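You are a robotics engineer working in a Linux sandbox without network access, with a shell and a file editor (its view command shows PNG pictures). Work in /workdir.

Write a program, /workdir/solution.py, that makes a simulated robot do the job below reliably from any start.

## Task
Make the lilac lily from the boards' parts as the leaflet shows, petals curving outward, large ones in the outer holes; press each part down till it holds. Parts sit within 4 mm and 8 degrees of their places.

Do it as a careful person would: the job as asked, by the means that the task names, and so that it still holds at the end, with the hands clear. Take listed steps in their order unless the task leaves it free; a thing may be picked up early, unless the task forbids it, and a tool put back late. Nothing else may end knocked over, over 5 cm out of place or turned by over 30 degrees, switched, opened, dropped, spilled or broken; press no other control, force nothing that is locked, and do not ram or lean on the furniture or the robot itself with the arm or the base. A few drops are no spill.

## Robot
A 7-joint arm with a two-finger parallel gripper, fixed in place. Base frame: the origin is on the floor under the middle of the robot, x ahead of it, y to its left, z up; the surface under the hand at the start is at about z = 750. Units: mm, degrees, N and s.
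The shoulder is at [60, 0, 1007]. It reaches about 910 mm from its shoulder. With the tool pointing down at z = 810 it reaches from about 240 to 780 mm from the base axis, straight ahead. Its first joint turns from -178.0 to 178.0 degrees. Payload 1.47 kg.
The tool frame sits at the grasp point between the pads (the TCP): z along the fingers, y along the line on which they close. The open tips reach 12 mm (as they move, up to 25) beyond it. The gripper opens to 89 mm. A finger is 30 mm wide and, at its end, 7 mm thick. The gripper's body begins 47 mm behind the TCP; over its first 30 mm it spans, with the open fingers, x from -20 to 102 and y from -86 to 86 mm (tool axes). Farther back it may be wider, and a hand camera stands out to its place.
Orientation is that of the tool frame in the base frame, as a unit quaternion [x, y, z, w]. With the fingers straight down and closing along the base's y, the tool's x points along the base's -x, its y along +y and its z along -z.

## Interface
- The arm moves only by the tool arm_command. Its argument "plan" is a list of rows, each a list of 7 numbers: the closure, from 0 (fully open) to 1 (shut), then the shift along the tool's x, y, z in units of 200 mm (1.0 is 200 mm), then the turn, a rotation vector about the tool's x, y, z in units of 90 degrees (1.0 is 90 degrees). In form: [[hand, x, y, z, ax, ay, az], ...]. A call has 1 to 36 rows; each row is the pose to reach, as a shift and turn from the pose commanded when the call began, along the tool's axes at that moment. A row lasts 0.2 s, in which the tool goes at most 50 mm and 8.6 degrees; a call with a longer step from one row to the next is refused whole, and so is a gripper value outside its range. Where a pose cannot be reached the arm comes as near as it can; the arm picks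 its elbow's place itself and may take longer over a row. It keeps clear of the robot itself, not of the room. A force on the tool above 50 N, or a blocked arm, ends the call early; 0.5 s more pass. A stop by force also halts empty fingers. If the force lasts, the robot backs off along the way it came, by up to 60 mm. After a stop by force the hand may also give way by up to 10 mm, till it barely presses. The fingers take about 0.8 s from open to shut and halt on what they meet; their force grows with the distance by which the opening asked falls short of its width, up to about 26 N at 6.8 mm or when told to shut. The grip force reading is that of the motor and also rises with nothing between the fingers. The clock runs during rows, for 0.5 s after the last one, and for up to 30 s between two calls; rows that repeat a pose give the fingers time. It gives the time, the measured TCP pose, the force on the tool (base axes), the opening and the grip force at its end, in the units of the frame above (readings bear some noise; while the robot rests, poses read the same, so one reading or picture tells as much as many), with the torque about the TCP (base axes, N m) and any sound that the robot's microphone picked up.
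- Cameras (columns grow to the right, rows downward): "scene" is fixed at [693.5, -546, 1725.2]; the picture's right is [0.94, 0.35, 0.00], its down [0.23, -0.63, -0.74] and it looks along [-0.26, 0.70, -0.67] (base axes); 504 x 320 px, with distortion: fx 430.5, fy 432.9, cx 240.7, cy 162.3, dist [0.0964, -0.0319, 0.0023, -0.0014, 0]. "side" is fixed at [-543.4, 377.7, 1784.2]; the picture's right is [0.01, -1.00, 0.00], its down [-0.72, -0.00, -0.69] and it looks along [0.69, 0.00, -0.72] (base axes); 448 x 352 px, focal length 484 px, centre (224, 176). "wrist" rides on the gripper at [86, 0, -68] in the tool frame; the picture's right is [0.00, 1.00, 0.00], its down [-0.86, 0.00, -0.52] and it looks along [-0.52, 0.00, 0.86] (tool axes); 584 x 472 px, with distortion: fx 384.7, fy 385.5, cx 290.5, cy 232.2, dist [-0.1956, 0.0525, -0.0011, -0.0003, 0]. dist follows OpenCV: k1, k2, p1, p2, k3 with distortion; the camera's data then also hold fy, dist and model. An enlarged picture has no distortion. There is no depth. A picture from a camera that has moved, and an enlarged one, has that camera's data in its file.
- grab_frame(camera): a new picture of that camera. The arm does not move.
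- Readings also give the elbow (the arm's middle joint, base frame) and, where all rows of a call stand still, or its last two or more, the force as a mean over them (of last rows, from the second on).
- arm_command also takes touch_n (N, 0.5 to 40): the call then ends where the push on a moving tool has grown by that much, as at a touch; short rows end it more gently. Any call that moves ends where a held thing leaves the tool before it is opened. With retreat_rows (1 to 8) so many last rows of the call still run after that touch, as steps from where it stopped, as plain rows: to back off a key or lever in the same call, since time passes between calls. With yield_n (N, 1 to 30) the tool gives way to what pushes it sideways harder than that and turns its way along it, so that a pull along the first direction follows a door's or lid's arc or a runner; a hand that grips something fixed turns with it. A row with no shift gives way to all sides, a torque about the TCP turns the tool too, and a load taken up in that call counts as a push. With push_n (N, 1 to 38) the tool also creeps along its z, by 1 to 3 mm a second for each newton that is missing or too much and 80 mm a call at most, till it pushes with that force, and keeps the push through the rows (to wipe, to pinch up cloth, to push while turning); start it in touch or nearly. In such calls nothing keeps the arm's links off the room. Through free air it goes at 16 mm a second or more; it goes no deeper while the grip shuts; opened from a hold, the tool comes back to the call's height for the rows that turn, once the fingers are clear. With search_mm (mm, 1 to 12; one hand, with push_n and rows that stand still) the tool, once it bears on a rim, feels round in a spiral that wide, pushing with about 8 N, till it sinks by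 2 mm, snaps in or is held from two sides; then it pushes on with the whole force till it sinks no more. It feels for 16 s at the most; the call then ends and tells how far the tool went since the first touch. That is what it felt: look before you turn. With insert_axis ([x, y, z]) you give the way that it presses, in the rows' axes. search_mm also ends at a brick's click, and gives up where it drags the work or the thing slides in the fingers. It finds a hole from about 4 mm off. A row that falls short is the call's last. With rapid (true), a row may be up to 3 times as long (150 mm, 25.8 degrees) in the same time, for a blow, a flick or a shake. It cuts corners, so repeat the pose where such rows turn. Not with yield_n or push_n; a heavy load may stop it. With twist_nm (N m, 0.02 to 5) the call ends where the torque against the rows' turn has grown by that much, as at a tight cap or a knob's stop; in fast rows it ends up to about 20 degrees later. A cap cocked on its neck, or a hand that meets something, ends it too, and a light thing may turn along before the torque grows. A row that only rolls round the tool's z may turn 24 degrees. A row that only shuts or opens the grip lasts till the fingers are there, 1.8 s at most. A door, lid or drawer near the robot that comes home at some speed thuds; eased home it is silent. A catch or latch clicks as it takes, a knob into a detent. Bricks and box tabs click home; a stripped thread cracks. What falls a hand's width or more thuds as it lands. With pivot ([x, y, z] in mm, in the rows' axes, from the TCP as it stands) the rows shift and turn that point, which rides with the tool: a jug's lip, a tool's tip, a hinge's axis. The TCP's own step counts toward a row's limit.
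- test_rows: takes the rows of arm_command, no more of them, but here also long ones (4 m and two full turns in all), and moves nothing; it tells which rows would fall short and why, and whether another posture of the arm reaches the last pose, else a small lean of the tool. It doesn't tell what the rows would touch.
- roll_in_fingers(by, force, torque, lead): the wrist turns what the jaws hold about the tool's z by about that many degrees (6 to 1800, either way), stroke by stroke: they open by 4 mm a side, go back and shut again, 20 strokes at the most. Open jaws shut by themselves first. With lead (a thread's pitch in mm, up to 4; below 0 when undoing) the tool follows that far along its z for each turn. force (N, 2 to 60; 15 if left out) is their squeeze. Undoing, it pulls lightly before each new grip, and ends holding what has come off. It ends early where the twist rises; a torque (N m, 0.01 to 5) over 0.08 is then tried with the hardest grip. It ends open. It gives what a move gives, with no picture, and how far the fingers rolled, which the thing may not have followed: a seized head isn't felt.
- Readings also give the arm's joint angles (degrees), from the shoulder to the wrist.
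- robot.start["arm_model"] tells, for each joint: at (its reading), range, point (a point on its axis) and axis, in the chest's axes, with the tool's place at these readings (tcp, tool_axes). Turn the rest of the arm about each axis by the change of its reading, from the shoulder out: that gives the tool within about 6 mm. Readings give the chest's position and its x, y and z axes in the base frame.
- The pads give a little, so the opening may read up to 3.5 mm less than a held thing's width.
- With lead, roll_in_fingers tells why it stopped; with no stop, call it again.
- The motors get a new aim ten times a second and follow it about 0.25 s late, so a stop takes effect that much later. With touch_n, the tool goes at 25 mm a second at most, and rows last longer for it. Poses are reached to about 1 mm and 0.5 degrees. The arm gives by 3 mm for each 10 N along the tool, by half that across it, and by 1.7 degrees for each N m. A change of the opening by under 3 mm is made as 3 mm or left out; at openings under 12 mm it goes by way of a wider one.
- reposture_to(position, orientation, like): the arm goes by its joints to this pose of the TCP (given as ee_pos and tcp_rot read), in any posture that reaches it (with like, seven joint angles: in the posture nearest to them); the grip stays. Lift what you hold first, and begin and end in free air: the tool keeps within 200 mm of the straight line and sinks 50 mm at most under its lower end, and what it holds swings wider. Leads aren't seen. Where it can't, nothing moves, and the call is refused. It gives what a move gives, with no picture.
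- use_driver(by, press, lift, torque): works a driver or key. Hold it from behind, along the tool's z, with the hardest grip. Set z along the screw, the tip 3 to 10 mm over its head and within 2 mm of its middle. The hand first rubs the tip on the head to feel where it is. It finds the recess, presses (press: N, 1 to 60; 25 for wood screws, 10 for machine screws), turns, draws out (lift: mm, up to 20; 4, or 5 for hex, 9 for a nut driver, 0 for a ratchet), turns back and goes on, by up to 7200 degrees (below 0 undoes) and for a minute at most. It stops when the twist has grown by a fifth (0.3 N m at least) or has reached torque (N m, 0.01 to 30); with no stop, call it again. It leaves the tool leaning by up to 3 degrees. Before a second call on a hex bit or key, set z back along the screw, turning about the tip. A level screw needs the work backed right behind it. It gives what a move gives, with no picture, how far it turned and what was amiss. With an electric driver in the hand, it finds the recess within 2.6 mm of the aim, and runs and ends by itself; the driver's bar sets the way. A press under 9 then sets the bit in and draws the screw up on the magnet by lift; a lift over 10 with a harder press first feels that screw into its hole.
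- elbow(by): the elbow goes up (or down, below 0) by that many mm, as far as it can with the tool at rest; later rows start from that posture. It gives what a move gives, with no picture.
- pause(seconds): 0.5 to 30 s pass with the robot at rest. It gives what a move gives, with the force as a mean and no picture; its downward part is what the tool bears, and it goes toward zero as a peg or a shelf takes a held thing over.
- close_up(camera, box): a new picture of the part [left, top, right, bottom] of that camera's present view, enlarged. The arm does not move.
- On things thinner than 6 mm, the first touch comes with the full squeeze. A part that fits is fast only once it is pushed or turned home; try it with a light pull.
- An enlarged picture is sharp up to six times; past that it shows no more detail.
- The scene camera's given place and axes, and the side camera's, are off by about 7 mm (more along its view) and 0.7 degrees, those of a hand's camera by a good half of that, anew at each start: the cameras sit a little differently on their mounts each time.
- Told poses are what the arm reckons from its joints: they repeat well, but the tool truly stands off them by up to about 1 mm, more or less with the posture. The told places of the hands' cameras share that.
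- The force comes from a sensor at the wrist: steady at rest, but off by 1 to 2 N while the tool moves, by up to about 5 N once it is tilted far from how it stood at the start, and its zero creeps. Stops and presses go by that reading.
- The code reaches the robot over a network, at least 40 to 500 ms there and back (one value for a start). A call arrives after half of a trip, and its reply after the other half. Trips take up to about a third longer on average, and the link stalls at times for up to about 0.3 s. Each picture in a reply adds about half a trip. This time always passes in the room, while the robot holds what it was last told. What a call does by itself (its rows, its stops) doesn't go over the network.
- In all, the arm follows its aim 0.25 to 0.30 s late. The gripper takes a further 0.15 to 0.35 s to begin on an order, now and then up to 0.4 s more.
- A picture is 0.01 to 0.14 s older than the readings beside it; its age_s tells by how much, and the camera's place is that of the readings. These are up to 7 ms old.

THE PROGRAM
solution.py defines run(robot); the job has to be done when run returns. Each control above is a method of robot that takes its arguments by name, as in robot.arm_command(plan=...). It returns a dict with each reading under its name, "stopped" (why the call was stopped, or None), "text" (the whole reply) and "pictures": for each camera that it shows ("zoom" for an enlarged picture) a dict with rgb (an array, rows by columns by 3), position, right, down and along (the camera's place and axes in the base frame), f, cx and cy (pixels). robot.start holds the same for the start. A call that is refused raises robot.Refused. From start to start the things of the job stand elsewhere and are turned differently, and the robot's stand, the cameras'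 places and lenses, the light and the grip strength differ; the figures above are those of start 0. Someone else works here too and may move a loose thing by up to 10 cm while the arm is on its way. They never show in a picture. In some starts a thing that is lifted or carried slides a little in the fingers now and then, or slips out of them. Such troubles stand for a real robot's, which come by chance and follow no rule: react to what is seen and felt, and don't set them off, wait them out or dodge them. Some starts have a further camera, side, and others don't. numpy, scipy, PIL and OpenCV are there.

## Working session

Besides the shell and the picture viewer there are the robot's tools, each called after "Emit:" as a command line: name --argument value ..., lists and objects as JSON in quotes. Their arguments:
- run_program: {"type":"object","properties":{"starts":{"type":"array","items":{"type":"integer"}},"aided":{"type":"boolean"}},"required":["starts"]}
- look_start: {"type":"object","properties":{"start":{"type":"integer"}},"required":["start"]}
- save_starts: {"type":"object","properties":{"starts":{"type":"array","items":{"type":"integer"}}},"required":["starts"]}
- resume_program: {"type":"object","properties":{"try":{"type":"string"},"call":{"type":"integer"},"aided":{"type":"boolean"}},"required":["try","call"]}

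Start 0 reads:
time_s: 0.0
ee_pos: [271.9, 366.2, 1004.4]
tcp_rot: [-0.001, 1.0, 0.0, 0.001]
ft_force: [0.0, 0.0, 0.0]
wrist_torque: [0.0, 0.0, 0.0]
gripper_width: 88.8
gripper_force: 0.0
joint angles: [59.6, -10.2, 0.3, 121.7, 0.0, 68.4, -120.1]
elbow: [60.0, -0.2, 1305.1]
chest position: [0.1, 0.1, 1007.0]
chest axes: [[1.0, 0.0004, 0.0], [-0.0004, 1.0, 0.0], [0.0, 0.0, 1.0]]
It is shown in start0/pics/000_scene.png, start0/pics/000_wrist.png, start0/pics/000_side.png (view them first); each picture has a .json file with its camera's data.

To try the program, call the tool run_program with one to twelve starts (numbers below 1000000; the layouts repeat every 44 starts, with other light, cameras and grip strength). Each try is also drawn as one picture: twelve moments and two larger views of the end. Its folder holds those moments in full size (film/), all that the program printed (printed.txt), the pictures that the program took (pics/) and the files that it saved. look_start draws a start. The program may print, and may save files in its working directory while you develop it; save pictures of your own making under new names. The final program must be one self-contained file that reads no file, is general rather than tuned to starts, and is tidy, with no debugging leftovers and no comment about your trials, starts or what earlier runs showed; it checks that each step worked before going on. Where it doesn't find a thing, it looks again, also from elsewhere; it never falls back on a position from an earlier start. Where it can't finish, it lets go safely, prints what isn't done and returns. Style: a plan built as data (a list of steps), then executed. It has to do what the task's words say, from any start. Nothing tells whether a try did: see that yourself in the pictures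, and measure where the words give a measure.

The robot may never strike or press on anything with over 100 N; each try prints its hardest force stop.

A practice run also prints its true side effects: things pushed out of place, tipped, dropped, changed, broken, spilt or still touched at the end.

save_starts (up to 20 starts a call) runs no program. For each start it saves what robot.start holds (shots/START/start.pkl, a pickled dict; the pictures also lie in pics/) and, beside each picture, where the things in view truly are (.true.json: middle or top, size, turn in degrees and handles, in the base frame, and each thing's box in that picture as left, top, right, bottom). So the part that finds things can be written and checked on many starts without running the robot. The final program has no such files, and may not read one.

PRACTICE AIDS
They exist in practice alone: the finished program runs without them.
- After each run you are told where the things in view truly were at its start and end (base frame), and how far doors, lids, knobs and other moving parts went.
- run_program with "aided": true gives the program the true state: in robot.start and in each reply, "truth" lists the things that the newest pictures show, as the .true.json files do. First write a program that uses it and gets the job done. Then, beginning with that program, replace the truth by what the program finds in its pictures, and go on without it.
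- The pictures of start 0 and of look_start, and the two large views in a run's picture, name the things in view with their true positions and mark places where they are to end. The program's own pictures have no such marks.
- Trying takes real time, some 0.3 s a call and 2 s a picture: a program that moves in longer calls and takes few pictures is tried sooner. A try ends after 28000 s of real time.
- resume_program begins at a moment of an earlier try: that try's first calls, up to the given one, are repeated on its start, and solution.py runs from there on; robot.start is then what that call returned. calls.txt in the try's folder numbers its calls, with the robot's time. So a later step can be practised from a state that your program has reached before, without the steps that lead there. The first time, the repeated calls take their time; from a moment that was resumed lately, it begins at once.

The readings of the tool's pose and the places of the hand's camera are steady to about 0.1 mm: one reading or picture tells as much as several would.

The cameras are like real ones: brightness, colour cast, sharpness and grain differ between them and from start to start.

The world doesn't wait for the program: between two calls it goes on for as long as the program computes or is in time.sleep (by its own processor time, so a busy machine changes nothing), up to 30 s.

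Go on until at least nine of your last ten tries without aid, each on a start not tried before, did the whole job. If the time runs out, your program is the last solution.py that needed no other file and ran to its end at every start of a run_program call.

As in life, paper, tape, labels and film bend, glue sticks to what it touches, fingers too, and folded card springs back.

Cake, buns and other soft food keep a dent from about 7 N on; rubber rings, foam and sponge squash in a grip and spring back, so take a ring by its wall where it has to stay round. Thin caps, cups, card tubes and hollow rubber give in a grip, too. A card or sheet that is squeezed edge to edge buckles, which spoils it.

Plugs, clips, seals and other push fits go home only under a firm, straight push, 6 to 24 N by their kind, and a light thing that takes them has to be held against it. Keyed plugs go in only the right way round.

```bash
cd /workdir; ls -laR . | head -50; cat start0/pics/*.json; nproc; free -g; python3 -c "import cv2, numpy, scipy; print(cv2.__version__, numpy.__version__, scipy.__version__)"
```

```text
.:
total 16
drwxr-xr-x  4 agent agent 4096 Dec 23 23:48 .
drwxr-xr-x 22 root  root  4096 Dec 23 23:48 ..
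drwxr-xr-x  2 agent agent 4096 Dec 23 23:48 pics
drwxr-xr-x  3 agent agent 4096 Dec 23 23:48 start0

./pics:
total 8
drwxr-xr-x 2 agent agent 4096 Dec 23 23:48 .
drwxr-xr-x 4 agent agent 4096 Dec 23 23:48 ..

./start0:
total 12
drwxr-xr-x 3 agent agent 4096 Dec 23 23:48 .
drwxr-xr-x 4 agent agent 4096 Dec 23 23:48 ..
drwxr-xr-x 2 agent agent 4096 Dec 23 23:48 pics

./start0/pics:
total 952
drwxr-xr-x 2 agent agent   4096 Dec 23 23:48 .
drwxr-xr-x 3 agent agent   4096 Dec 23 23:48 ..
-rw-r--r-- 1 agent agent    275 Jan  1  1970 000_scene.json
-rw-r--r-- 1 agent agent 292450 Jan  1  1970 000_scene.png
-rw-r--r-- 1 agent agent    194 Jan  1  1970 000_side.json
-rw-r--r-- 1 agent agent 264372 Jan  1  1970 000_side.png
-rw-r--r-- 1 agent agent    271 Jan  1  1970 000_wrist.json
-rw-r--r-- 1 agent agent 389912 Jan  1  1970 000_wrist.png
{"position": [693.5, -546.0, 1725.2], "right": [0.9365, 0.3506, 0.0], "down": [0.2344, -0.6261, -0.7437], "along": [-0.2607, 0.6965, -0.6686], "f": 430.5, "cx": 240.7, "cy": 162.3, "fy": 432.9, "dist": [0.0964, -0.0319, 0.0023, -0.0014, 0], "model": "radial", "age_s": 0.036}{"position": [-543.4, 377.7, 1784.2], "right": [0.0059, -1.0, 0.0], "down": [-0.7216, -0.0043, -0.6923], "along": [0.6923, 0.0041, -0.7216], "f": 483.6, "cx": 224.0, "cy": 176.0, "age_s": 0.039}{"position": [185.5, 365.2, 1072.2], "right": [-0.0014, 1.0, 0.0023], "down": [0.8554, -0.0, 0.5179], "along": [0.5179, 0.0027, -0.8554], "f": 384.7, "cx": 290.5, "cy": 232.2, "fy": 385.5, "dist": [-0.1956, 0.0525, -0.0011, -0.0003, 0], "model": "radial", "age_s": 0.019}2
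               total        used        free      shared  buff/cache   available
Mem:               3           0           3           0           0           3
Swap:              0           0           0
4.12.0 2.3.5 1.16.1
```

View /workdir/start0/pics/000_scene.png

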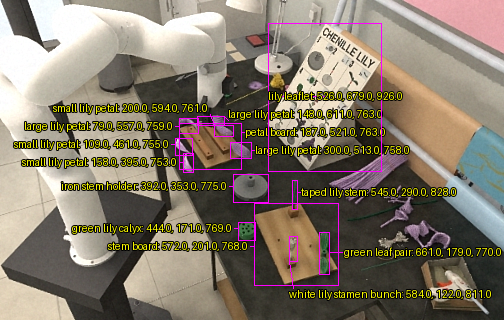

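View /workdir/start0/pics/000_wrist.png

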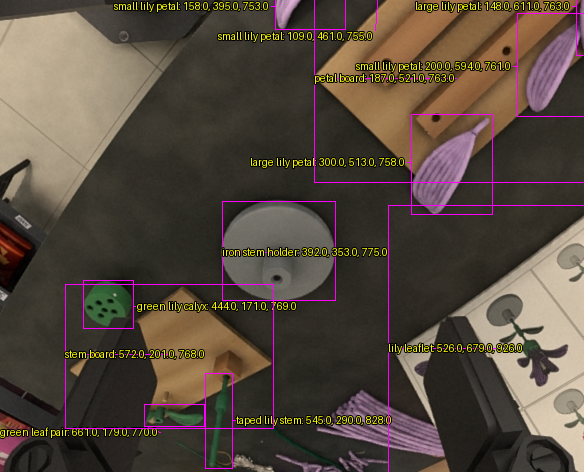

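View /workdir/start0/pics/000_side.png

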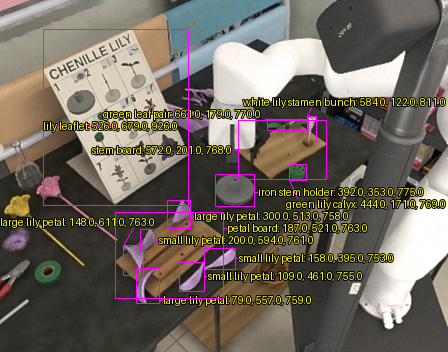

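Emit:
save_starts --starts '[0,1,2,3,4,5,6,7,8,9,10,11,12,13,14,15,16,17,18,19]'

```text
shots/0: start.pkl, pics/000_scene.true.json, pics/000_wrist.true.json, pics/000_side.true.json
shots/1: start.pkl, pics/000_scene.true.json, pics/000_wrist.true.json, pics/000_side.true.json
shots/2: start.pkl, pics/000_scene.true.json, pics/000_wrist.true.json, pics/000_side.true.json
shots/3: start.pkl, pics/000_scene.true.json, pics/000_wrist.true.json, pics/000_side.true.json
shots/4: start.pkl, pics/000_scene.true.json, pics/000_wrist.true.json, pics/000_side.true.json
shots/5: start.pkl, pics/000_scene.true.json, pics/000_wrist.true.json, pics/000_side.true.json
shots/6: start.pkl, pics/000_scene.true.json, pics/000_wrist.true.json, pics/000_side.true.json
shots/7: start.pkl, pics/000_scene.true.json, pics/000_wrist.true.json, pics/000_side.true.json
shots/8: start.pkl, pics/000_scene.true.json, pics/000_wrist.true.json, pics/000_side.true.json
shots/9: start.pkl, pics/000_scene.true.json, pics/000_wrist.true.json, pics/000_side.true.json
shots/10: start.pkl, pics/000_scene.true.json, pics/000_wrist.true.json, pics/000_side.true.json
shots/11: start.pkl, pics/000_scene.true.json, pics/000_wrist.true.json, pics/000_side.true.json
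shots/12: start.pkl, pics/000_scene.true.json, pics/000_wrist.true.json, pics/000_side.true.json
shots/13: start.pkl, pics/000_scene.true.json, pics/000_wrist.true.json, pics/000_side.true.json
shots/14: start.pkl, pics/000_scene.true.json, pics/000_wrist.true.json, pics/000_side.true.json
shots/15: start.pkl, pics/000_scene.true.json, pics/000_wrist.true.json, pics/000_side.true.json
shots/16: start.pkl, pics/000_scene.true.json, pics/000_wrist.true.json, pics/000_side.true.json
shots/17: start.pkl, pics/000_scene.true.json, pics/000_wrist.true.json, pics/000_side.true.json
shots/18: start.pkl, pics/000_scene.true.json, pics/000_wrist.true.json, pics/000_side.true.json
shots/19: start.pkl, pics/000_scene.true.json, pics/000_wrist.true.json, pics/000_side.true.json
```

Emit:
save_starts --starts '[20,21,22,23,24,25,26,27,28,29]'

```text
shots/20: start.pkl, pics/000_scene.true.json, pics/000_wrist.true.json, pics/000_side.true.json
shots/21: start.pkl, pics/000_scene.true.json, pics/000_wrist.true.json, pics/000_side.true.json
shots/22: start.pkl, pics/000_scene.true.json, pics/000_wrist.true.json, pics/000_side.true.json
shots/23: start.pkl, pics/000_scene.true.json, pics/000_wrist.true.json, pics/000_side.true.json
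shots/24: start.pkl, pics/000_scene.true.json, pics/000_wrist.true.json, pics/000_side.true.json
shots/25: start.pkl, pics/000_scene.true.json, pics/000_wrist.true.json, pics/000_side.true.json
shots/26: start.pkl, pics/000_scene.true.json, pics/000_wrist.true.json, pics/000_side.true.json
shots/27: start.pkl, pics/000_scene.true.json, pics/000_wrist.true.json, pics/000_side.true.json
shots/28: start.pkl, pics/000_scene.true.json, pics/000_wrist.true.json, pics/000_side.true.json
shots/29: start.pkl, pics/000_scene.true.json, pics/000_wrist.true.json, pics/000_side.true.json
```

```bash
cd /workdir; ls shots/0/pics; cat shots/0/pics/000_scene.true.json; echo; python3 -c "
import pickle
d=pickle.load(open('shots/0/start.pkl','rb'))
for k,v in d.items():
    if k=='pictures':
        for c,p in v.items():
            print(c,{a:(b if a!='rgb' else b.shape) for a,b in p.items()})
    else: print(k,v)
"
```

```text
000_scene.json
000_scene.png
000_scene.true.json
000_side.json
000_side.png
000_side.true.json
000_wrist.json
000_wrist.png
000_wrist.true.json
{"time_s": 0.0, "things": [{"name": "iron stem holder", "centre": [392.0, 353.0, 775.0], "size": [110.0, 110.0, 50.0], "yaw": 10.0, "tilt": 0, "foot_top_z": [750.0, 800.0], "box": [233, 174, 268, 202]}, {"name": "green leaf pair", "centre": [661.0, 179.0, 770.0], "size": [137.0, 23.0, 25.0], "yaw": -79.0, "tilt": 0, "foot_top_z": [758.0, 783.0], "box": [319, 232, 329, 274]}, {"name": "large lily petal", "centre": [148.0, 611.0, 763.0], "size": [37.0, 73.0, 77.0], "yaw": -64.0, "tilt": 60, "foot_top_z": [708.0, 818.0], "box": [197, 116, 224, 125]}, {"name": "large lily petal", "centre": [79.0, 557.0, 759.0], "size": [37.0, 73.0, 77.0], "yaw": 66.0, "tilt": 70, "foot_top_z": [714.0, 804.0], "box": [179, 118, 198, 133]}, {"name":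 "large lily petal", "centre": [300.0, 513.0, 758.0], "size": [37.0, 73.0, 77.0], "yaw": -118.0, "tilt": 65, "foot_top_z": [708.0, 808.0], "box": [230, 142, 251, 158]}, {"name": "small lily petal", "centre": [158.0, 395.0, 753.0], "size": [27.0, 42.0, 88.0], "yaw": -142.0, "tilt": 78, "foot_top_z": [722.0, 785.0], "box": [183, 153, 193, 172]}, {"name": "small lily petal", "centre": [200.0, 594.0, 761.0], "size": [27.0, 42.0, 88.0], "yaw": -110.0, "tilt": 78, "foot_top_z": [730.0, 793.0], "box": [214, 125, 233, 136]}, {"name": "small lily petal", "centre": [109.0, 461.0, 755.0], "size": [27.0, 42.0, 88.0], "yaw": 50.0, "tilt": 79, "foot_top_z": [725.0, 784.0], "box": [175, 138, 192, 155]}, {"name": "taped lily stem", "centre": [545.0, 290.0, 828.0], "size": [12.0, 12.0, 140.0], "yaw": -52.0, "tilt": 2, "foot_top_z": [758.0, 898.0], "box": [292, 180, 297, 209]}, {"name": "green lily calyx", "centre": [444.0, 171.0, 769.0], "size": [46.0, 46.0, 38.0], "yaw": 51.0, "tilt": 0, "foot_top_z": [750.0, 788.0], "box": [238, 222, 255, 240]}, {"name": "white lily stamen bunch", "centre": [584.0, 122.0, 811.0], "size": [22.0, 21.0, 105.0], "yaw": -52.0, "tilt": 0, "foot_top_z": [759.0, 864.0], "box": [289, 236, 297, 261]}, {"name": "petal board", "centre": [187.0, 521.0, 763.0], "size": [240.0, 150.0, 26.0], "yaw": -42.0, "tilt": 0, "foot_top_z": [750.0, 776.0], "box": [179, 123, 241, 169]}, {"name": "stem board", "centre": [572.0, 201.0, 768.0], "size": [240.0, 150.0, 36.0], "yaw": -52.0, "tilt": 0, "foot_top_z": [750.0, 786.0], "box": [254, 203, 338, 285]}, {"name": "lily leaflet", "centre": [526.0, 679.0, 926.0], "size": [280.0, 243.0, 352.0], "yaw": -44.0, "tilt": 0, "foot_top_z": [750.0, 1102.0], "box": [268, 23, 381, 171]}]}
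stopped None
text time_s: 0.0
ee_pos: [271.9, 366.2, 1004.4]
tcp_rot: [-0.001, 1.0, 0.0, 0.001]
ft_force: [0.0, 0.0, 0.0]
wrist_torque: [0.0, 0.0, 0.0]
gripper_width: 88.8
gripper_force: 0.0
joint angles: [59.6, -10.2, 0.3, 121.7, 0.0, 68.4, -120.1]
elbow: [60.0, -0.2, 1305.1]
chest position: [0.1, 0.1, 1007.0]
chest axes: [[1.0, 0.0004, 0.0], [-0.0004, 1.0, 0.0], [0.0, 0.0, 1.0]]
time_s 0.0
ee_pos [271.9, 366.2, 1004.4]
tcp_rot [-0.001, 1.0, 0.0, 0.001]
ft_force [0.0, 0.0, 0.0]
wrist_torque [0.0, 0.0, 0.0]
gripper_width 88.8
gripper_force 0.0
joint angles [59.6, -10.2, 0.3, 121.7, 0.0, 68.4, -120.1]
elbow [60.0, -0.2, 1305.1]
chest position [0.1, 0.1, 1007.0]
chest axes [[1.0, 0.0004, 0.0], [-0.0004, 1.0, 0.0], [0.0, 0.0, 1.0]]
scene {'position': array([ 693.5, -546. , 1725.2]), 'right': array([0.9365, 0.3506, 0.    ]), 'down': array([ 0.2344, -0.6261, -0.7437]), 'along': array([-0.2607,  0.6965, -0.6686]), 'f': 430.5, 'cx': 240.7, 'cy': 162.3, 'fy': 432.9, 'dist': array([ 0.0964, -0.0319,  0.0023, -0.0014,  0.    ]), 'model': 'radial', 'age_s': 0.036, 'rgb': (320, 504, 3)}
wrist {'position': array([ 185.5,  365.2, 1072.2]), 'right': array([-0.0014,  1.    ,  0.0023]), 'down': array([ 0.8554, -0.    ,  0.5179]), 'along': array([ 0.5179,  0.0027, -0.8554]), 'f': 384.7, 'cx': 290.5, 'cy': 232.2, 'fy': 385.5, 'dist': array([-0.1956,  0.0525, -0.0011, -0.0003,  0.    ]), 'model': 'radial', 'age_s': 0.019, 'rgb': (472, 584, 3)}
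side {'position': array([-543.4,  377.7, 1784.2]), 'right': array([ 0.0059, -1.    ,  0.    ]), 'down': array([-0.7216, -0.0043, -0.6923]), 'along': array([ 0.6923,  0.0041, -0.7216]), 'f': 483.6, 'cx': 224.0, 'cy': 176.0, 'age_s': 0.039, 'rgb': (352, 448, 3)}
arm_model {'at': [59.61, -10.21, 0.28, 121.73, -0.02, 68.41, -120.14], 'range': [[-175.0, 175.0], [-116.0, 118.0], [-175.0, 175.0], [-3.0, 181.0], [-175.0, 175.0], [-95.0, 178.0], [-175.0, 175.0]], 'point': [[60.0, 0.0, 0.0], [60.0, 0.0, 0.0], [33.7, -44.8, 288.4], [59.7, -0.1, 297.7], [233.8, 300.1, 244.1], [233.8, 300.1, 244.1], [272.0, 365.9, 147.2]], 'axis': [[0.0, 0.0, 1.0], [-0.8626, 0.5058, 0.0], [-0.0896, -0.1528, 0.9842], [-0.8651, 0.5016, -0.0009], [0.4669, 0.8046, -0.3669], [-0.8651, 0.5015, -0.0012], [0.0016, 0.0003, -1.0]], 'slides': [False, False, False, False, False, False, False], 'tcp': [272.3, 366.0, -2.6], 'tool_axes': [[-1.0, -0.0007, -0.0016], [-0.0007, 1.0, 0.0003], [0.0016, 0.0003, -1.0]]}
```

```bash
cd /workdir; mkdir -p tools view; cat > tools/lay.py <<'E'
import json,pickle,glob,sys
import numpy as np
for s in range(30):
    d=pickle.load(open(f'shots/{s}/start.pkl','rb'))
    T={}
    for f in glob.glob(f'shots/{s}/pics/*.true.json'):
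        for t in json.load(open(f))['things']:
            T[(t['name'],tuple(t['centre']))]=t
    print(s,d['ee_pos'],d['tcp_rot'],d['chest position'],list(d['pictures']),d['joint angles'])
    for k in sorted(T):
        t=T[k]
        if s<4 or 'petal' not in t['name'] or 'board' in t['name']:
            print('    ',t['name'],t['centre'],t['size'],t['yaw'],t['tilt'],t['foot_top_z'])
E
python3 tools/lay.py | head -150
```

```text
0 [271.9, 366.2, 1004.4] [-0.001, 1.0, 0.0, 0.001] [0.1, 0.1, 1007.0] ['scene', 'wrist', 'side'] [59.6, -10.2, 0.3, 121.7, 0.0, 68.4, -120.1]
     green leaf pair [661.0, 179.0, 770.0] [137.0, 23.0, 25.0] -79.0 0 [758.0, 783.0]
     green lily calyx [444.0, 171.0, 769.0] [46.0, 46.0, 38.0] 51.0 0 [750.0, 788.0]
     iron stem holder [392.0, 353.0, 775.0] [110.0, 110.0, 50.0] 10.0 0 [750.0, 800.0]
     large lily petal [79.0, 557.0, 759.0] [37.0, 73.0, 77.0] 66.0 70 [714.0, 804.0]
     large lily petal [148.0, 611.0, 763.0] [37.0, 73.0, 77.0] -64.0 60 [708.0, 818.0]
     large lily petal [300.0, 513.0, 758.0] [37.0, 73.0, 77.0] -118.0 65 [708.0, 808.0]
     lily leaflet [526.0, 679.0, 926.0] [280.0, 243.0, 352.0] -44.0 0 [750.0, 1102.0]
     petal board [187.0, 521.0, 763.0] [240.0, 150.0, 26.0] -42.0 0 [750.0, 776.0]
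     small lily petal [109.0, 461.0, 755.0] [27.0, 42.0, 88.0] 50.0 79 [725.0, 784.0]
     small lily petal [158.0, 395.0, 753.0] [27.0, 42.0, 88.0] -142.0 78 [722.0, 785.0]
     small lily petal [200.0, 594.0, 761.0] [27.0, 42.0, 88.0] -110.0 78 [730.0, 793.0]
     stem board [572.0, 201.0, 768.0] [240.0, 150.0, 36.0] -52.0 0 [750.0, 786.0]
     taped lily stem [545.0, 290.0, 828.0] [12.0, 12.0, 140.0] -52.0 2 [758.0, 898.0]
     white lily stamen bunch [584.0, 122.0, 811.0] [22.0, 21.0, 105.0] -52.0 0 [759.0, 864.0]
1 [185.2, 348.3, 1107.1] [0.0, 1.0, 0.0, 0.0] [0.0, 0.0, 1006.9] ['scene', 'wrist', 'side'] [71.0, -20.4, -0.7, 114.3, -0.2, 86.1, -109.6]
     green leaf pair [524.0, 173.0, 762.0] [137.0, 23.0, 25.0] -123.0 0 [750.0, 775.0]
     green lily calyx [568.0, 1.0, 769.0] [46.0, 46.0, 38.0] -118.0 0 [750.0, 788.0]
     iron stem holder [588.0, 317.0, 775.0] [110.0, 110.0, 50.0] -131.0 0 [750.0, 800.0]
     large lily petal [258.0, 564.0, 762.0] [37.0, 73.0, 77.0] -160.0 75 [734.0, 790.0]
     large lily petal [378.0, 464.0, 757.0] [37.0, 73.0, 77.0] 71.0 71 [718.0, 795.0]
     large lily petal [413.0, 434.0, 757.0] [37.0, 73.0, 77.0] -141.0 71 [718.0, 795.0]
     petal board [279.0, 407.0, 763.0] [240.0, 150.0, 26.0] -45.0 0 [750.0, 776.0]
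     small lily petal [155.0, 477.0, 753.0] [27.0, 42.0, 88.0] 149.0 78 [722.0, 785.0]
     small lily petal [200.0, 352.0, 753.0] [27.0, 42.0, 88.0] 48.0 72 [716.0, 790.0]
     small lily petal [289.0, 281.0, 753.0] [27.0, 42.0, 88.0] -112.0 78 [722.0, 785.0]
     taped lily stem [660.0, 177.0, 828.0] [12.0, 12.0, 140.0] -53.0 2 [758.0, 898.0]
     white lily stamen bunch [695.0, 8.0, 811.0] [22.0, 21.0, 105.0] -53.0 0 [759.0, 864.0]
2 [469.8, 253.6, 1089.4] [-0.001, 1.0, 0.0, 0.0] [0.1, -0.1, 1007.0] ['scene', 'wrist', 'side'] [28.1, 0.8, 3.6, 95.9, -0.1, 83.3, -148.3]
     green leaf pair [636.0, 104.0, 770.0] [137.0, 23.0, 25.0] 79.0 0 [758.0, 783.0]
     green lily calyx [457.0, 150.0, 777.0] [46.0, 46.0, 38.0] -155.0 0 [758.0, 796.0]
     iron stem holder [452.0, 334.0, 775.0] [110.0, 110.0, 50.0] 82.0 0 [750.0, 800.0]
     large lily petal [202.0, 473.0, 765.0] [37.0, 73.0, 77.0] 68.0 71 [726.0, 803.0]
     large lily petal [277.0, 488.0, 760.0] [37.0, 73.0, 77.0] -143.0 63 [716.0, 804.0]
     large lily petal [317.0, 417.0, 766.0] [37.0, 73.0, 77.0] 4.0 84 [734.0, 797.0]
     lily leaflet [552.0, 629.0, 926.0] [280.0, 243.0, 352.0] -44.0 0 [750.0, 1102.0]
     petal board [220.0, 418.0, 763.0] [240.0, 150.0, 26.0] -37.0 0 [750.0, 776.0]
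     small lily petal [127.0, 392.0, 757.0] [27.0, 42.0, 88.0] -171.0 84 [731.0, 784.0]
     small lily petal [212.0, 303.0, 753.0] [27.0, 42.0, 88.0] 59.0 78 [722.0, 785.0]
     small lily petal [280.0, 289.0, 753.0] [27.0, 42.0, 88.0] -70.0 78 [722.0, 785.0]
     stem board [546.0, 114.0, 768.0] [240.0, 150.0, 36.0] -48.0 0 [750.0, 786.0]
     taped lily stem [513.0, 201.0, 828.0] [12.0, 12.0, 140.0] -48.0 2 [758.0, 898.0]
     white lily stamen bunch [562.0, 35.0, 811.0] [22.0, 21.0, 105.0] -48.0 0 [759.0, 864.0]
3 [381.6, 273.4, 1109.3] [0.0, 1.0, 0.0, 0.0] [0.1, -0.0, 1007.0] ['scene', 'wrist', 'side'] [40.1, -10.4, 0.2, 104.7, 0.0, 85.6, -139.7]
     green leaf pair [682.0, 160.0, 770.0] [137.0, 23.0, 25.0] 98.0 0 [758.0, 783.0]
     green lily calyx [491.0, 336.0, 769.0] [46.0, 46.0, 38.0] 162.0 0 [750.0, 788.0]
     iron stem holder [436.0, 462.0, 775.0] [110.0, 110.0, 50.0] 26.0 0 [750.0, 800.0]
     large lily petal [124.0, 660.0, 768.0] [37.0, 73.0, 77.0] -64.0 78 [733.0, 803.0]
     large lily petal [198.0, 584.0, 766.0] [37.0, 73.0, 77.0] 104.0 59 [713.0, 819.0]
     large lily petal [302.0, 539.0, 796.0] [37.0, 73.0, 77.0] -43.0 3 [755.0, 836.0]
     small lily petal [100.0, 544.0, 756.0] [27.0, 42.0, 88.0] -111.0 79 [729.0, 784.0]
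     small lily petal [167.0, 464.0, 757.0] [27.0, 42.0, 88.0] 28.0 71 [721.0, 793.0]
     small lily petal [168.0, 679.0, 757.0] [27.0, 42.0, 88.0] -135.0 71 [721.0, 794.0]
     stem board [591.0, 197.0, 768.0] [240.0, 150.0, 36.0] -46.0 0 [750.0, 786.0]
     taped lily stem [555.0, 283.0, 828.0] [12.0, 12.0, 140.0] -46.0 2 [758.0, 898.0]
     white lily stamen bunch [610.0, 119.0, 811.0] [22.0, 21.0, 105.0] -46.0 0 [759.0, 864.0]
4 [480.9, -109.7, 1000.2] [-0.001, 1.0, 0.0, 0.0] [0.1, -0.1, 1007.2] ['scene', 'wrist', 'side'] [-55.4, -10.0, 38.2, 119.8, 6.7, 68.2, 159.9]
     green leaf pair [882.0, 77.0, 762.0] [137.0, 23.0, 25.0] 106.0 0 [750.0, 775.0]
     green lily calyx [725.0, 52.0, 777.0] [46.0, 46.0, 38.0] 92.0 0 [758.0, 796.0]
     iron stem holder [631.0, 309.0, 775.0] [110.0, 110.0, 50.0] 133.0 0 [750.0, 800.0]
     stem board [723.0, 54.0, 768.0] [240.0, 150.0, 36.0] -45.0 0 [750.0, 786.0]
     taped lily stem [686.0, 139.0, 828.0] [12.0, 12.0, 140.0] -45.0 2 [758.0, 898.0]
     white lily stamen bunch [744.0, -24.0, 811.0] [22.0, 21.0, 105.0] -45.0 0 [759.0, 864.0]
5 [453.2, 281.8, 1003.6] [0.0, 1.0, -0.001, -0.001] [-0.1, 0.1, 1007.0] ['scene', 'wrist', 'side'] [28.9, 1.5, 6.8, 109.1, -0.2, 69.5, -144.2]
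     green leaf pair [716.0, -15.0, 762.0] [137.0, 23.0, 25.0] 34.0 0 [750.0, 775.0]
     green lily calyx [677.0, 171.0, 777.0] [46.0, 46.0, 38.0] 107.0 0 [758.0, 796.0]
     iron stem holder [538.0, 346.0, 775.0] [110.0, 110.0, 50.0] -29.0 0 [750.0, 800.0]
     lily leaflet [605.0, 599.0, 926.0] [280.0, 243.0, 352.0] -48.0 0 [750.0, 1102.0]
     petal board [247.0, 431.0, 763.0] [240.0, 150.0, 26.0] -51.0 0 [750.0, 776.0]
     stem board [625.0, 120.0, 768.0] [240.0, 150.0, 36.0] -51.0 0 [750.0, 786.0]
     taped lily stem [597.0, 209.0, 828.0] [12.0, 12.0, 140.0] -51.0 2 [758.0, 898.0]
     white lily stamen bunch [637.0, 40.0, 811.0] [22.0, 21.0, 105.0] -51.0 0 [759.0, 864.0]
6 [146.9, 451.1, 1000.1] [-0.001, 1.0, 0.0, 0.0] [0.1, 0.0, 1007.0] ['scene', 'wrist', 'side'] [79.0, -3.1, 0.0, 115.0, 0.0, 68.2, -101.0]
     green floral tape roll [187.0, 675.0, 756.0] [62.0, 62.0, 12.0] -45.0 0 [750.0, 762.0]
     green leaf pair [631.0, 55.0, 770.0] [137.0, 23.0, 25.0] -121.0 0 [758.0, 783.0]
     green lily calyx [667.0, -129.0, 769.0] [46.0, 46.0, 38.0] -81.0 0 [750.0, 788.0]
     iron stem holder [546.0, 281.0, 775.0] [110.0, 110.0, 50.0] 89.0 0 [750.0, 800.0]
     petal board [223.0, 368.0, 763.0] [240.0, 150.0, 26.0] -46.0 0 [750.0, 776.0]
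     pliers [141.0, 775.0, 758.0] [173.0, 40.0, 16.0] -35.0 1 [748.0, 767.0]
     spare glue stick [74.0, 739.0, 753.0] [100.0, 7.0, 7.0] -41.0 0 [750.0, 757.0]
     taped lily stem [563.0, 110.0, 828.0] [12.0, 12.0, 140.0] -41.0 2 [758.0, 898.0]
     white lily stamen bunch [633.0, -48.0, 811.0] [22.0, 21.0, 105.0] -41.0 0 [759.0, 864.0]
7 [30.8, 359.1, 1008.0] [0.0, 1.0, 0.0, 0.0] [0.1, -0.1, 1007.0] ['scene', 'wrist', 'side'] [93.9, -22.6, 0.6, 132.4, 0.3, 70.3, -85.6]
     green leaf pair [631.0, 150.0, 770.0] [137.0, 23.0, 25.0] -40.0 0 [758.0, 783.0]
     green lily calyx [753.0, 201.0, 769.0] [46.0, 46.0, 38.0] 15.0 0 [750.0, 788.0]
     iron stem holder [562.0, 430.0, 775.0] [110.0, 110.0, 50.0] 154.0 0 [750.0, 800.0]
     petal board [278.0, 464.0, 763.0] [240.0, 150.0, 26.0] -46.0 0 [750.0, 776.0]
     taped lily stem [537.0, 227.0, 828.0] [12.0, 12.0, 140.0] -40.0 2 [758.0, 898.0]
     white lily stamen bunch [610.0, 70.0, 811.0] [22.0, 21.0, 105.0] -40.0 0 [759.0, 864.0]
8 [409.5, 75.2, 1039.7] [0.0, 1.0, 0.0, 0.0] [0.0, 0.1, 1007.0] ['scene', 'wrist', 'side'] [73.8, -38.6, -46.3, 126.5, -27.0, 83.2, -142.0]
     green leaf pair [549.0, 123.0, 770.0] [137.0, 23.0, 25.0] -146.0 0 [758.0, 783.0]
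     green lily calyx [405.0, 262.0, 769.0] [46.0, 46.0, 38.0] 86.0 0 [750.0, 788.0]
     iron stem holder [434.0, 435.0, 775.0] [110.0, 110.0, 50.0] -47.0 0 [750.0, 800.0]
     stem board [590.0, 177.0, 768.0] [240.0, 150.0, 36.0] -33.0 0 [750.0, 786.0]
     taped lily stem [536.0, 252.0, 828.0] [12.0, 12.0, 140.0] -33.0 2 [758.0, 898.0]
     white lily stamen bunch [626.0, 104.0, 811.0] [22.0, 21.0, 105.0] -33.0 0 [759.0, 864.0]
9 [391.1, 14.9, 1103.7] [0.001, 1.0, 0.001, 0.001] [0.1, 0.2, 1007.1] ['scene', 'wrist', 'side'] [84.7, -55.7, -45.2, 117.4, -37.3, 104.7, -135.9]
     green leaf pair [525.0, -527.0, 770.0] [137.0, 23.0, 25.0] -130.0 0 [758.0, 783.0]
     green lily calyx [399.0, -512.0, 777.0] [46.0, 46.0, 38.0] 69.0 0 [758.0, 796.0]
     iron stem holder [466.0, -249.0, 775.0] [110.0, 110.0, 50.0] -10.0 0 [750.0, 800.0]
     lily leaflet [701.0, -112.0, 926.0] [280.0, 243.0, 352.0] -89.0 0 [750.0, 1102.0]
     petal board [398.0, 6.0, 763.0] [240.0, 150.0, 26.0] -85.0 0 [750.0, 776.0]
     taped lily stem [506.0, -414.0, 828.0] [12.0, 12.0, 140.0] -93.0 2 [758.0, 898.0]
     white lily stamen bunch [424.0, -566.0, 811.0] [22.0, 21.0, 105.0] -93.0 0 [759.0, 864.0]
10 [472.0, -130.5, 1034.3] [0.001, 1.0, 0.0, 0.0] [0.1, -0.0, 1007.1] ['scene', 'wrist', 'side'] [-50.0, -10.6, 29.8, 115.6, 5.4, 73.7, 157.9]
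     green leaf pair [386.0, -431.0, 762.0] [137.0, 23.0, 25.0] -168.0 0 [750.0, 775.0]
     green lily calyx [367.0, -114.0, 769.0] [46.0, 46.0, 38.0] 172.0 50 [735.0, 802.0]
     iron stem holder [528.0, -27.0, 775.0] [110.0, 110.0, 50.0] -157.0 0 [750.0, 800.0]Traceback (most recent call last):
  File "/workdir/tools/lay.py", line 13, in <module>
    print('    ',t['name'],t['centre'],t['size'],t['yaw'],t['tilt'],t['foot_top_z'])
                                       ~^^^^^^^^
KeyError: 'size'
```

```bash
cd /workdir; python3 -c "
import cv2,numpy as np
ims=[cv2.imread(f'shots/{s}/pics/000_scene.png') for s in range(12)]
print([i.shape for i in ims])
ims=[cv2.resize(i,(504,320)) for i in ims]
cv2.imwrite('view/m.png',np.vstack([np.hstack(ims[i*3:i*3+3]) for i in range(4)]))
ims=[cv2.imread(f'shots/{s}/pics/000_wrist.png') for s in range(9)]
print([i.shape for i in ims])
ims=[cv2.resize(i,(584,472)) for i in ims]
cv2.imwrite('view/m2.png',np.vstack([np.hstack(ims[i*3:i*3+3]) for i in range(3)]))
"
```

```text
[(320, 504, 3), (320, 504, 3), (320, 504, 3), (320, 504, 3), (320, 504, 3), (320, 504, 3), (320, 504, 3), (320, 504, 3), (320, 504, 3), (320, 504, 3), (320, 504, 3), (320, 504, 3)]
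[(472, 584, 3), (472, 584, 3), (472, 584, 3), (472, 584, 3), (472, 584, 3), (472, 584, 3), (472, 584, 3), (472, 584, 3), (472, 584, 3)]
```

View /workdir/view/m.png

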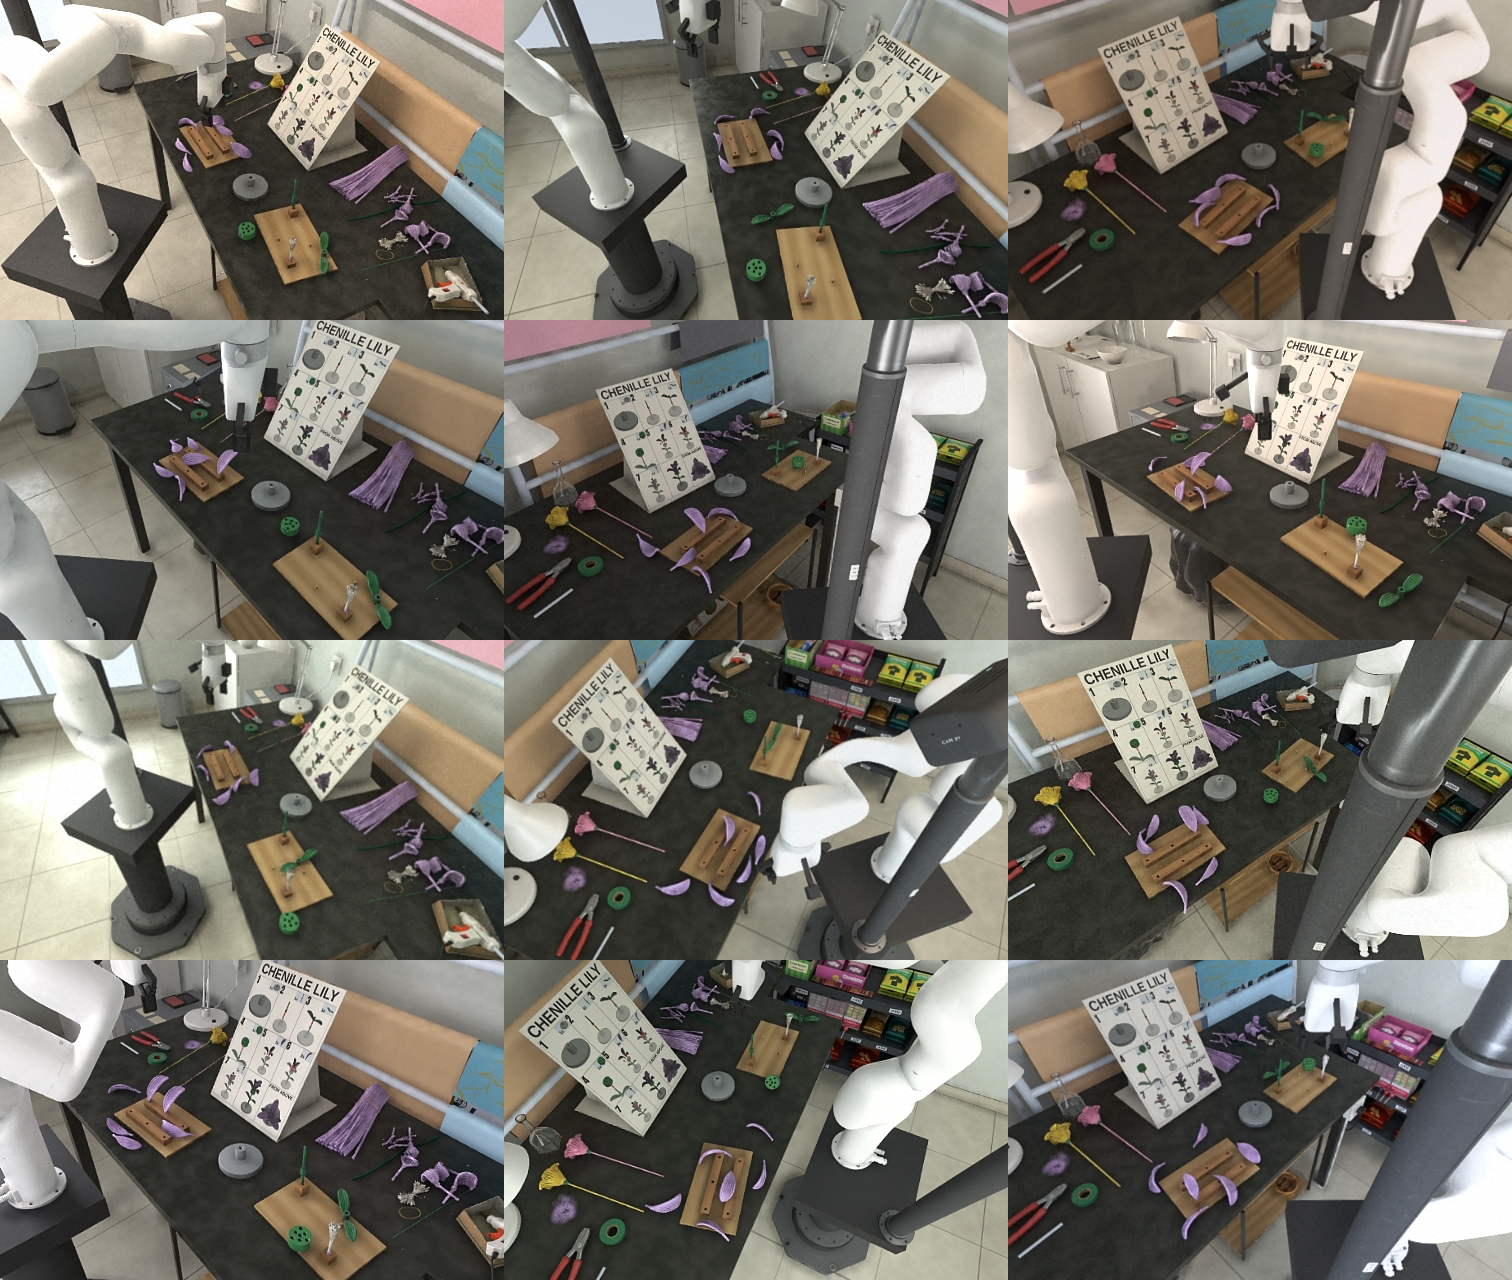

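View /workdir/view/m2.png

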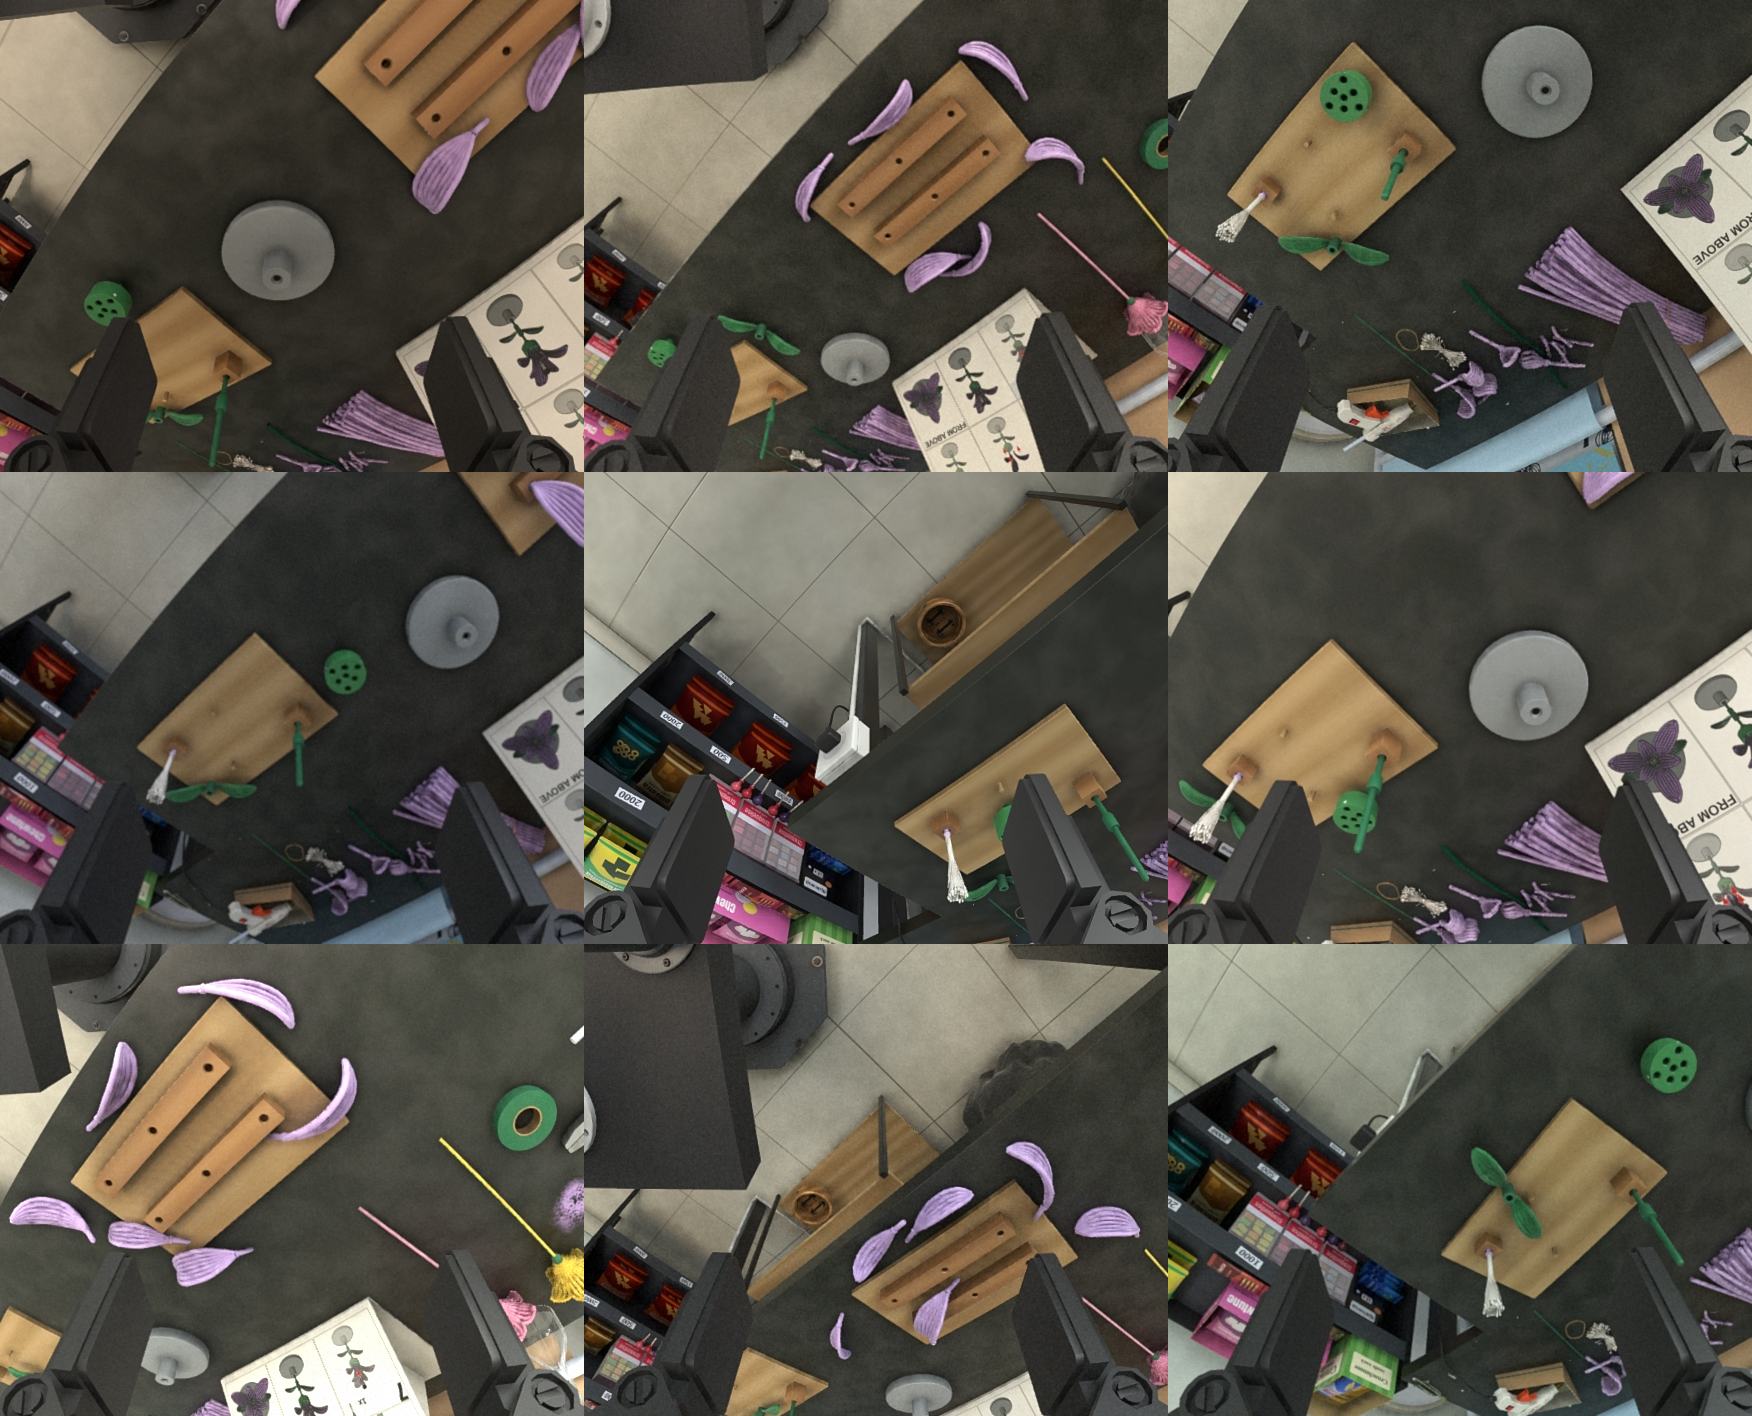

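```bash
cd /workdir; cat > solution.py <<'E'
import numpy as np, pickle, cv2
from scipy.spatial.transform import Rotation as Rot
def run(robot):
    print([a for a in dir(robot) if not a.startswith('_')])
    print(robot.start.get('truth'))
    r=robot.close_up(camera='side', box=[40,25,195,205])
    print({k:v for k,v in r.items() if k!='pictures'})
    print({k:(v if k!='rgb' else v.shape) for k,v in r['pictures']['zoom'].items()})
    r=robot.close_up(camera='side', box=[45,45,125,125])
    r=robot.close_up(camera='side', box=[95,45,175,125])
    r=robot.close_up(camera='side', box=[70,110,150,190])
    r=robot.close_up(camera='side', box=[110,100,190,180])
    r=robot.close_up(camera='wrist', box=[400,110,510,220])
    print({k:(v if k!='rgb' else v.shape) for k,v in r['pictures']['zoom'].items()})
    r=robot.close_up(camera='wrist', box=[60,260,160,340])
    r=robot.arm_command(plan=[[0,0,0,0.1,0,0,0]])
    print({k:v for k,v in r.items() if k!='pictures'}, list(r['pictures']))
    r=robot.test_rows(plan=[[0,0,0,0.1,0,0,0],[0,-4,0,0.1,0,0,0]])
    print(r)
    r=robot.pause(seconds=0.5)
    print(r)
E
```

```text
(no output)
```

Emit:
run_program --starts '[0]' --aided true

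```text
start 0: the program ran to its end; ended at 3 s after 10 calls; force stops 0; side effects: none; picture: runs/003_start0/film.png
truly, at the start (base frame, mm): iron stem holder middle [392.0, 353.0, 775.0], turned 10.0 degrees; green leaf pair middle [661.0, 179.0, 770.0], turned -79.0 degrees; large lily petal middle [148.0, 611.0, 763.0], turned -64.0 degrees; large lily petal middle [79.0, 557.0, 759.0], turned 66.0 degrees; large lily petal middle [300.0, 513.0, 758.0], turned -118.0 degrees; small lily petal middle [158.0, 395.0, 753.0], turned -142.0 degrees; small lily petal middle [200.0, 594.0, 761.0], turned -110.0 degrees; small lily petal middle [109.0, 461.0, 755.0], turned 50.0 degrees; taped lily stem middle [545.0, 290.0, 828.0], turned -52.0 degrees; green lily calyx middle [444.0, 171.0, 769.0], turned 51.0 degrees; white lily stamen bunch middle [584.0, 122.0, 811.0], turned -52.0 degrees; petal board middle [187.0, 521.0, 763.0], turned -42.0 degrees; stem board middle [572.0, 201.0, 768.0], turned -52.0 degrees; lily leaflet middle [526.0, 679.0, 926.0], turned -44.0 degrees
truly, at the end (base frame, mm): iron stem holder middle [392.0, 353.0, 775.0], turned 10.0 degrees; green leaf pair middle [661.0, 179.0, 770.0], turned -79.0 degrees; large lily petal middle [148.0, 611.0, 763.0], turned -64.0 degrees; large lily petal middle [79.0, 557.0, 759.0], turned 66.0 degrees; large lily petal middle [300.0, 513.0, 758.0], turned -118.0 degrees; small lily petal middle [158.0, 395.0, 753.0], turned -142.0 degrees; small lily petal middle [200.0, 594.0, 761.0], turned -110.0 degrees; small lily petal middle [109.0, 461.0, 755.0], turned 50.0 degrees; taped lily stem middle [545.0, 290.0, 828.0], turned -52.0 degrees; green lily calyx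 middle [444.0, 171.0, 769.0], turned 51.0 degrees; white lily stamen bunch middle [584.0, 122.0, 811.0], turned -52.0 degrees; petal board middle [187.0, 521.0, 763.0], turned -42.0 degrees; stem board middle [572.0, 201.0, 768.0], turned -52.0 degrees; lily leaflet middle [526.0, 679.0, 926.0], turned -44.0 degrees
e_s': 2.6, 'ee_pos': [272.4, 366.0, 984.8], 'tcp_rot': [-0.001, 1.0, 0.0, 0.001], 'ft_force': [0.1, 0.2, 0.1], 'mean force': [0.12, 0.2, 0.03], 'wrist_torque': [-0.04, 0.01, 0.01], 'gripper_width': 88.8, 'gripper_force': 0.2, 'joint angles': [59.5, -9.5, 0.4, 124.3, 0.0, 65.2, -120.2], 'elbow': [60.7, 3.0, 1305.1], 'chest position': [0.1, 0.1, 1007.0], 'chest axes': [[1.0, 0.0, 0.0], [0.0, 1.0, 0.0], [0.0, 0.0, 1.0]], 'truth': [{'name': 'iron stem holder', 'centre': [392.0, 353.0, 775.0], 'size': [110.0, 110.0, 50.0], 'yaw': 10.0, 'tilt': 0, 'foot_top_z': [750.0, 800.0]}, {'name': 'green leaf pair', 'centre': [661.0, 179.0, 770.0], 'size': [137.0, 23.0, 25.0], 'yaw': -79.0, 'tilt': 0, 'foot_top_z': [758.0, 783.0]}, {'name': 'large lily petal', 'centre': [148.0, 611.0, 763.0], 'size': [37.0, 73.0, 77.0], 'yaw': -64.0, 'tilt': 60, 'foot_top_z': [708.0, 818.0]}, {'name': 'large lily petal', 'centre': [79.0, 557.0, 759.0], 'size': [37.0, 73.0, 77.0], 'yaw': 66.0, 'tilt': 70, 'foot_top_z': [714.0, 804.0]}, {'name': 'large lily petal', 'centre': [300.0, 513.0, 758.0], 'size': [37.0, 73.0, 77.0], 'yaw': -118.0, 'tilt': 65, 'foot_top_z': [708.0, 808.0]}, {'name': 'small lily petal', 'centre': [158.0, 395.0, 753.0], 'size': [27.0, 42.0, 88.0], 'yaw': -142.0, 'tilt': 78, 'foot_top_z': [722.0, 785.0]}, {'name': 'small lily petal', 'centre': [200.0, 594.0, 761.0], 'size': [27.0, 42.0, 88.0], 'yaw': -110.0, 'tilt': 78, 'foot_top_z': [730.0, 793.0]}, {'name': 'small lily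 petal', 'centre': [109.0, 461.0, 755.0], 'size': [27.0, 42.0, 88.0], 'yaw': 50.0, 'tilt': 79, 'foot_top_z': [725.0, 784.0]}, {'name': 'taped lily stem', 'centre': [545.0, 290.0, 828.0], 'size': [12.0, 12.0, 140.0], 'yaw': -52.0, 'tilt': 2, 'foot_top_z': [758.0, 898.0]}, {'name': 'green lily calyx', 'centre': [444.0, 171.0, 769.0], 'size': [46.0, 46.0, 38.0], 'yaw': 51.0, 'tilt': 0, 'foot_top_z': [750.0, 788.0]}, {'name': 'white lily stamen bunch', 'centre': [584.0, 122.0, 811.0], 'size': [22.0, 21.0, 105.0], 'yaw': -52.0, 'tilt': 0, 'foot_top_z': [759.0, 864.0]}, {'name': 'petal board', 'centre': [187.0, 521.0, 763.0], 'size': [240.0, 150.0, 26.0], 'yaw': -42.0, 'tilt': 0, 'foot_top_z': [750.0, 776.0]}, {'name': 'stem board', 'centre': [572.0, 201.0, 768.0], 'size': [240.0, 150.0, 36.0], 'yaw': -52.0, 'tilt': 0, 'foot_top_z': [750.0, 786.0]}, {'name': 'lily leaflet', 'centre': [526.0, 679.0, 926.0], 'size': [280.0, 243.0, 352.0], 'yaw': -44.0, 'tilt': 0, 'foot_top_z': [750.0, 1102.0]}], 'pictures': {}}
```

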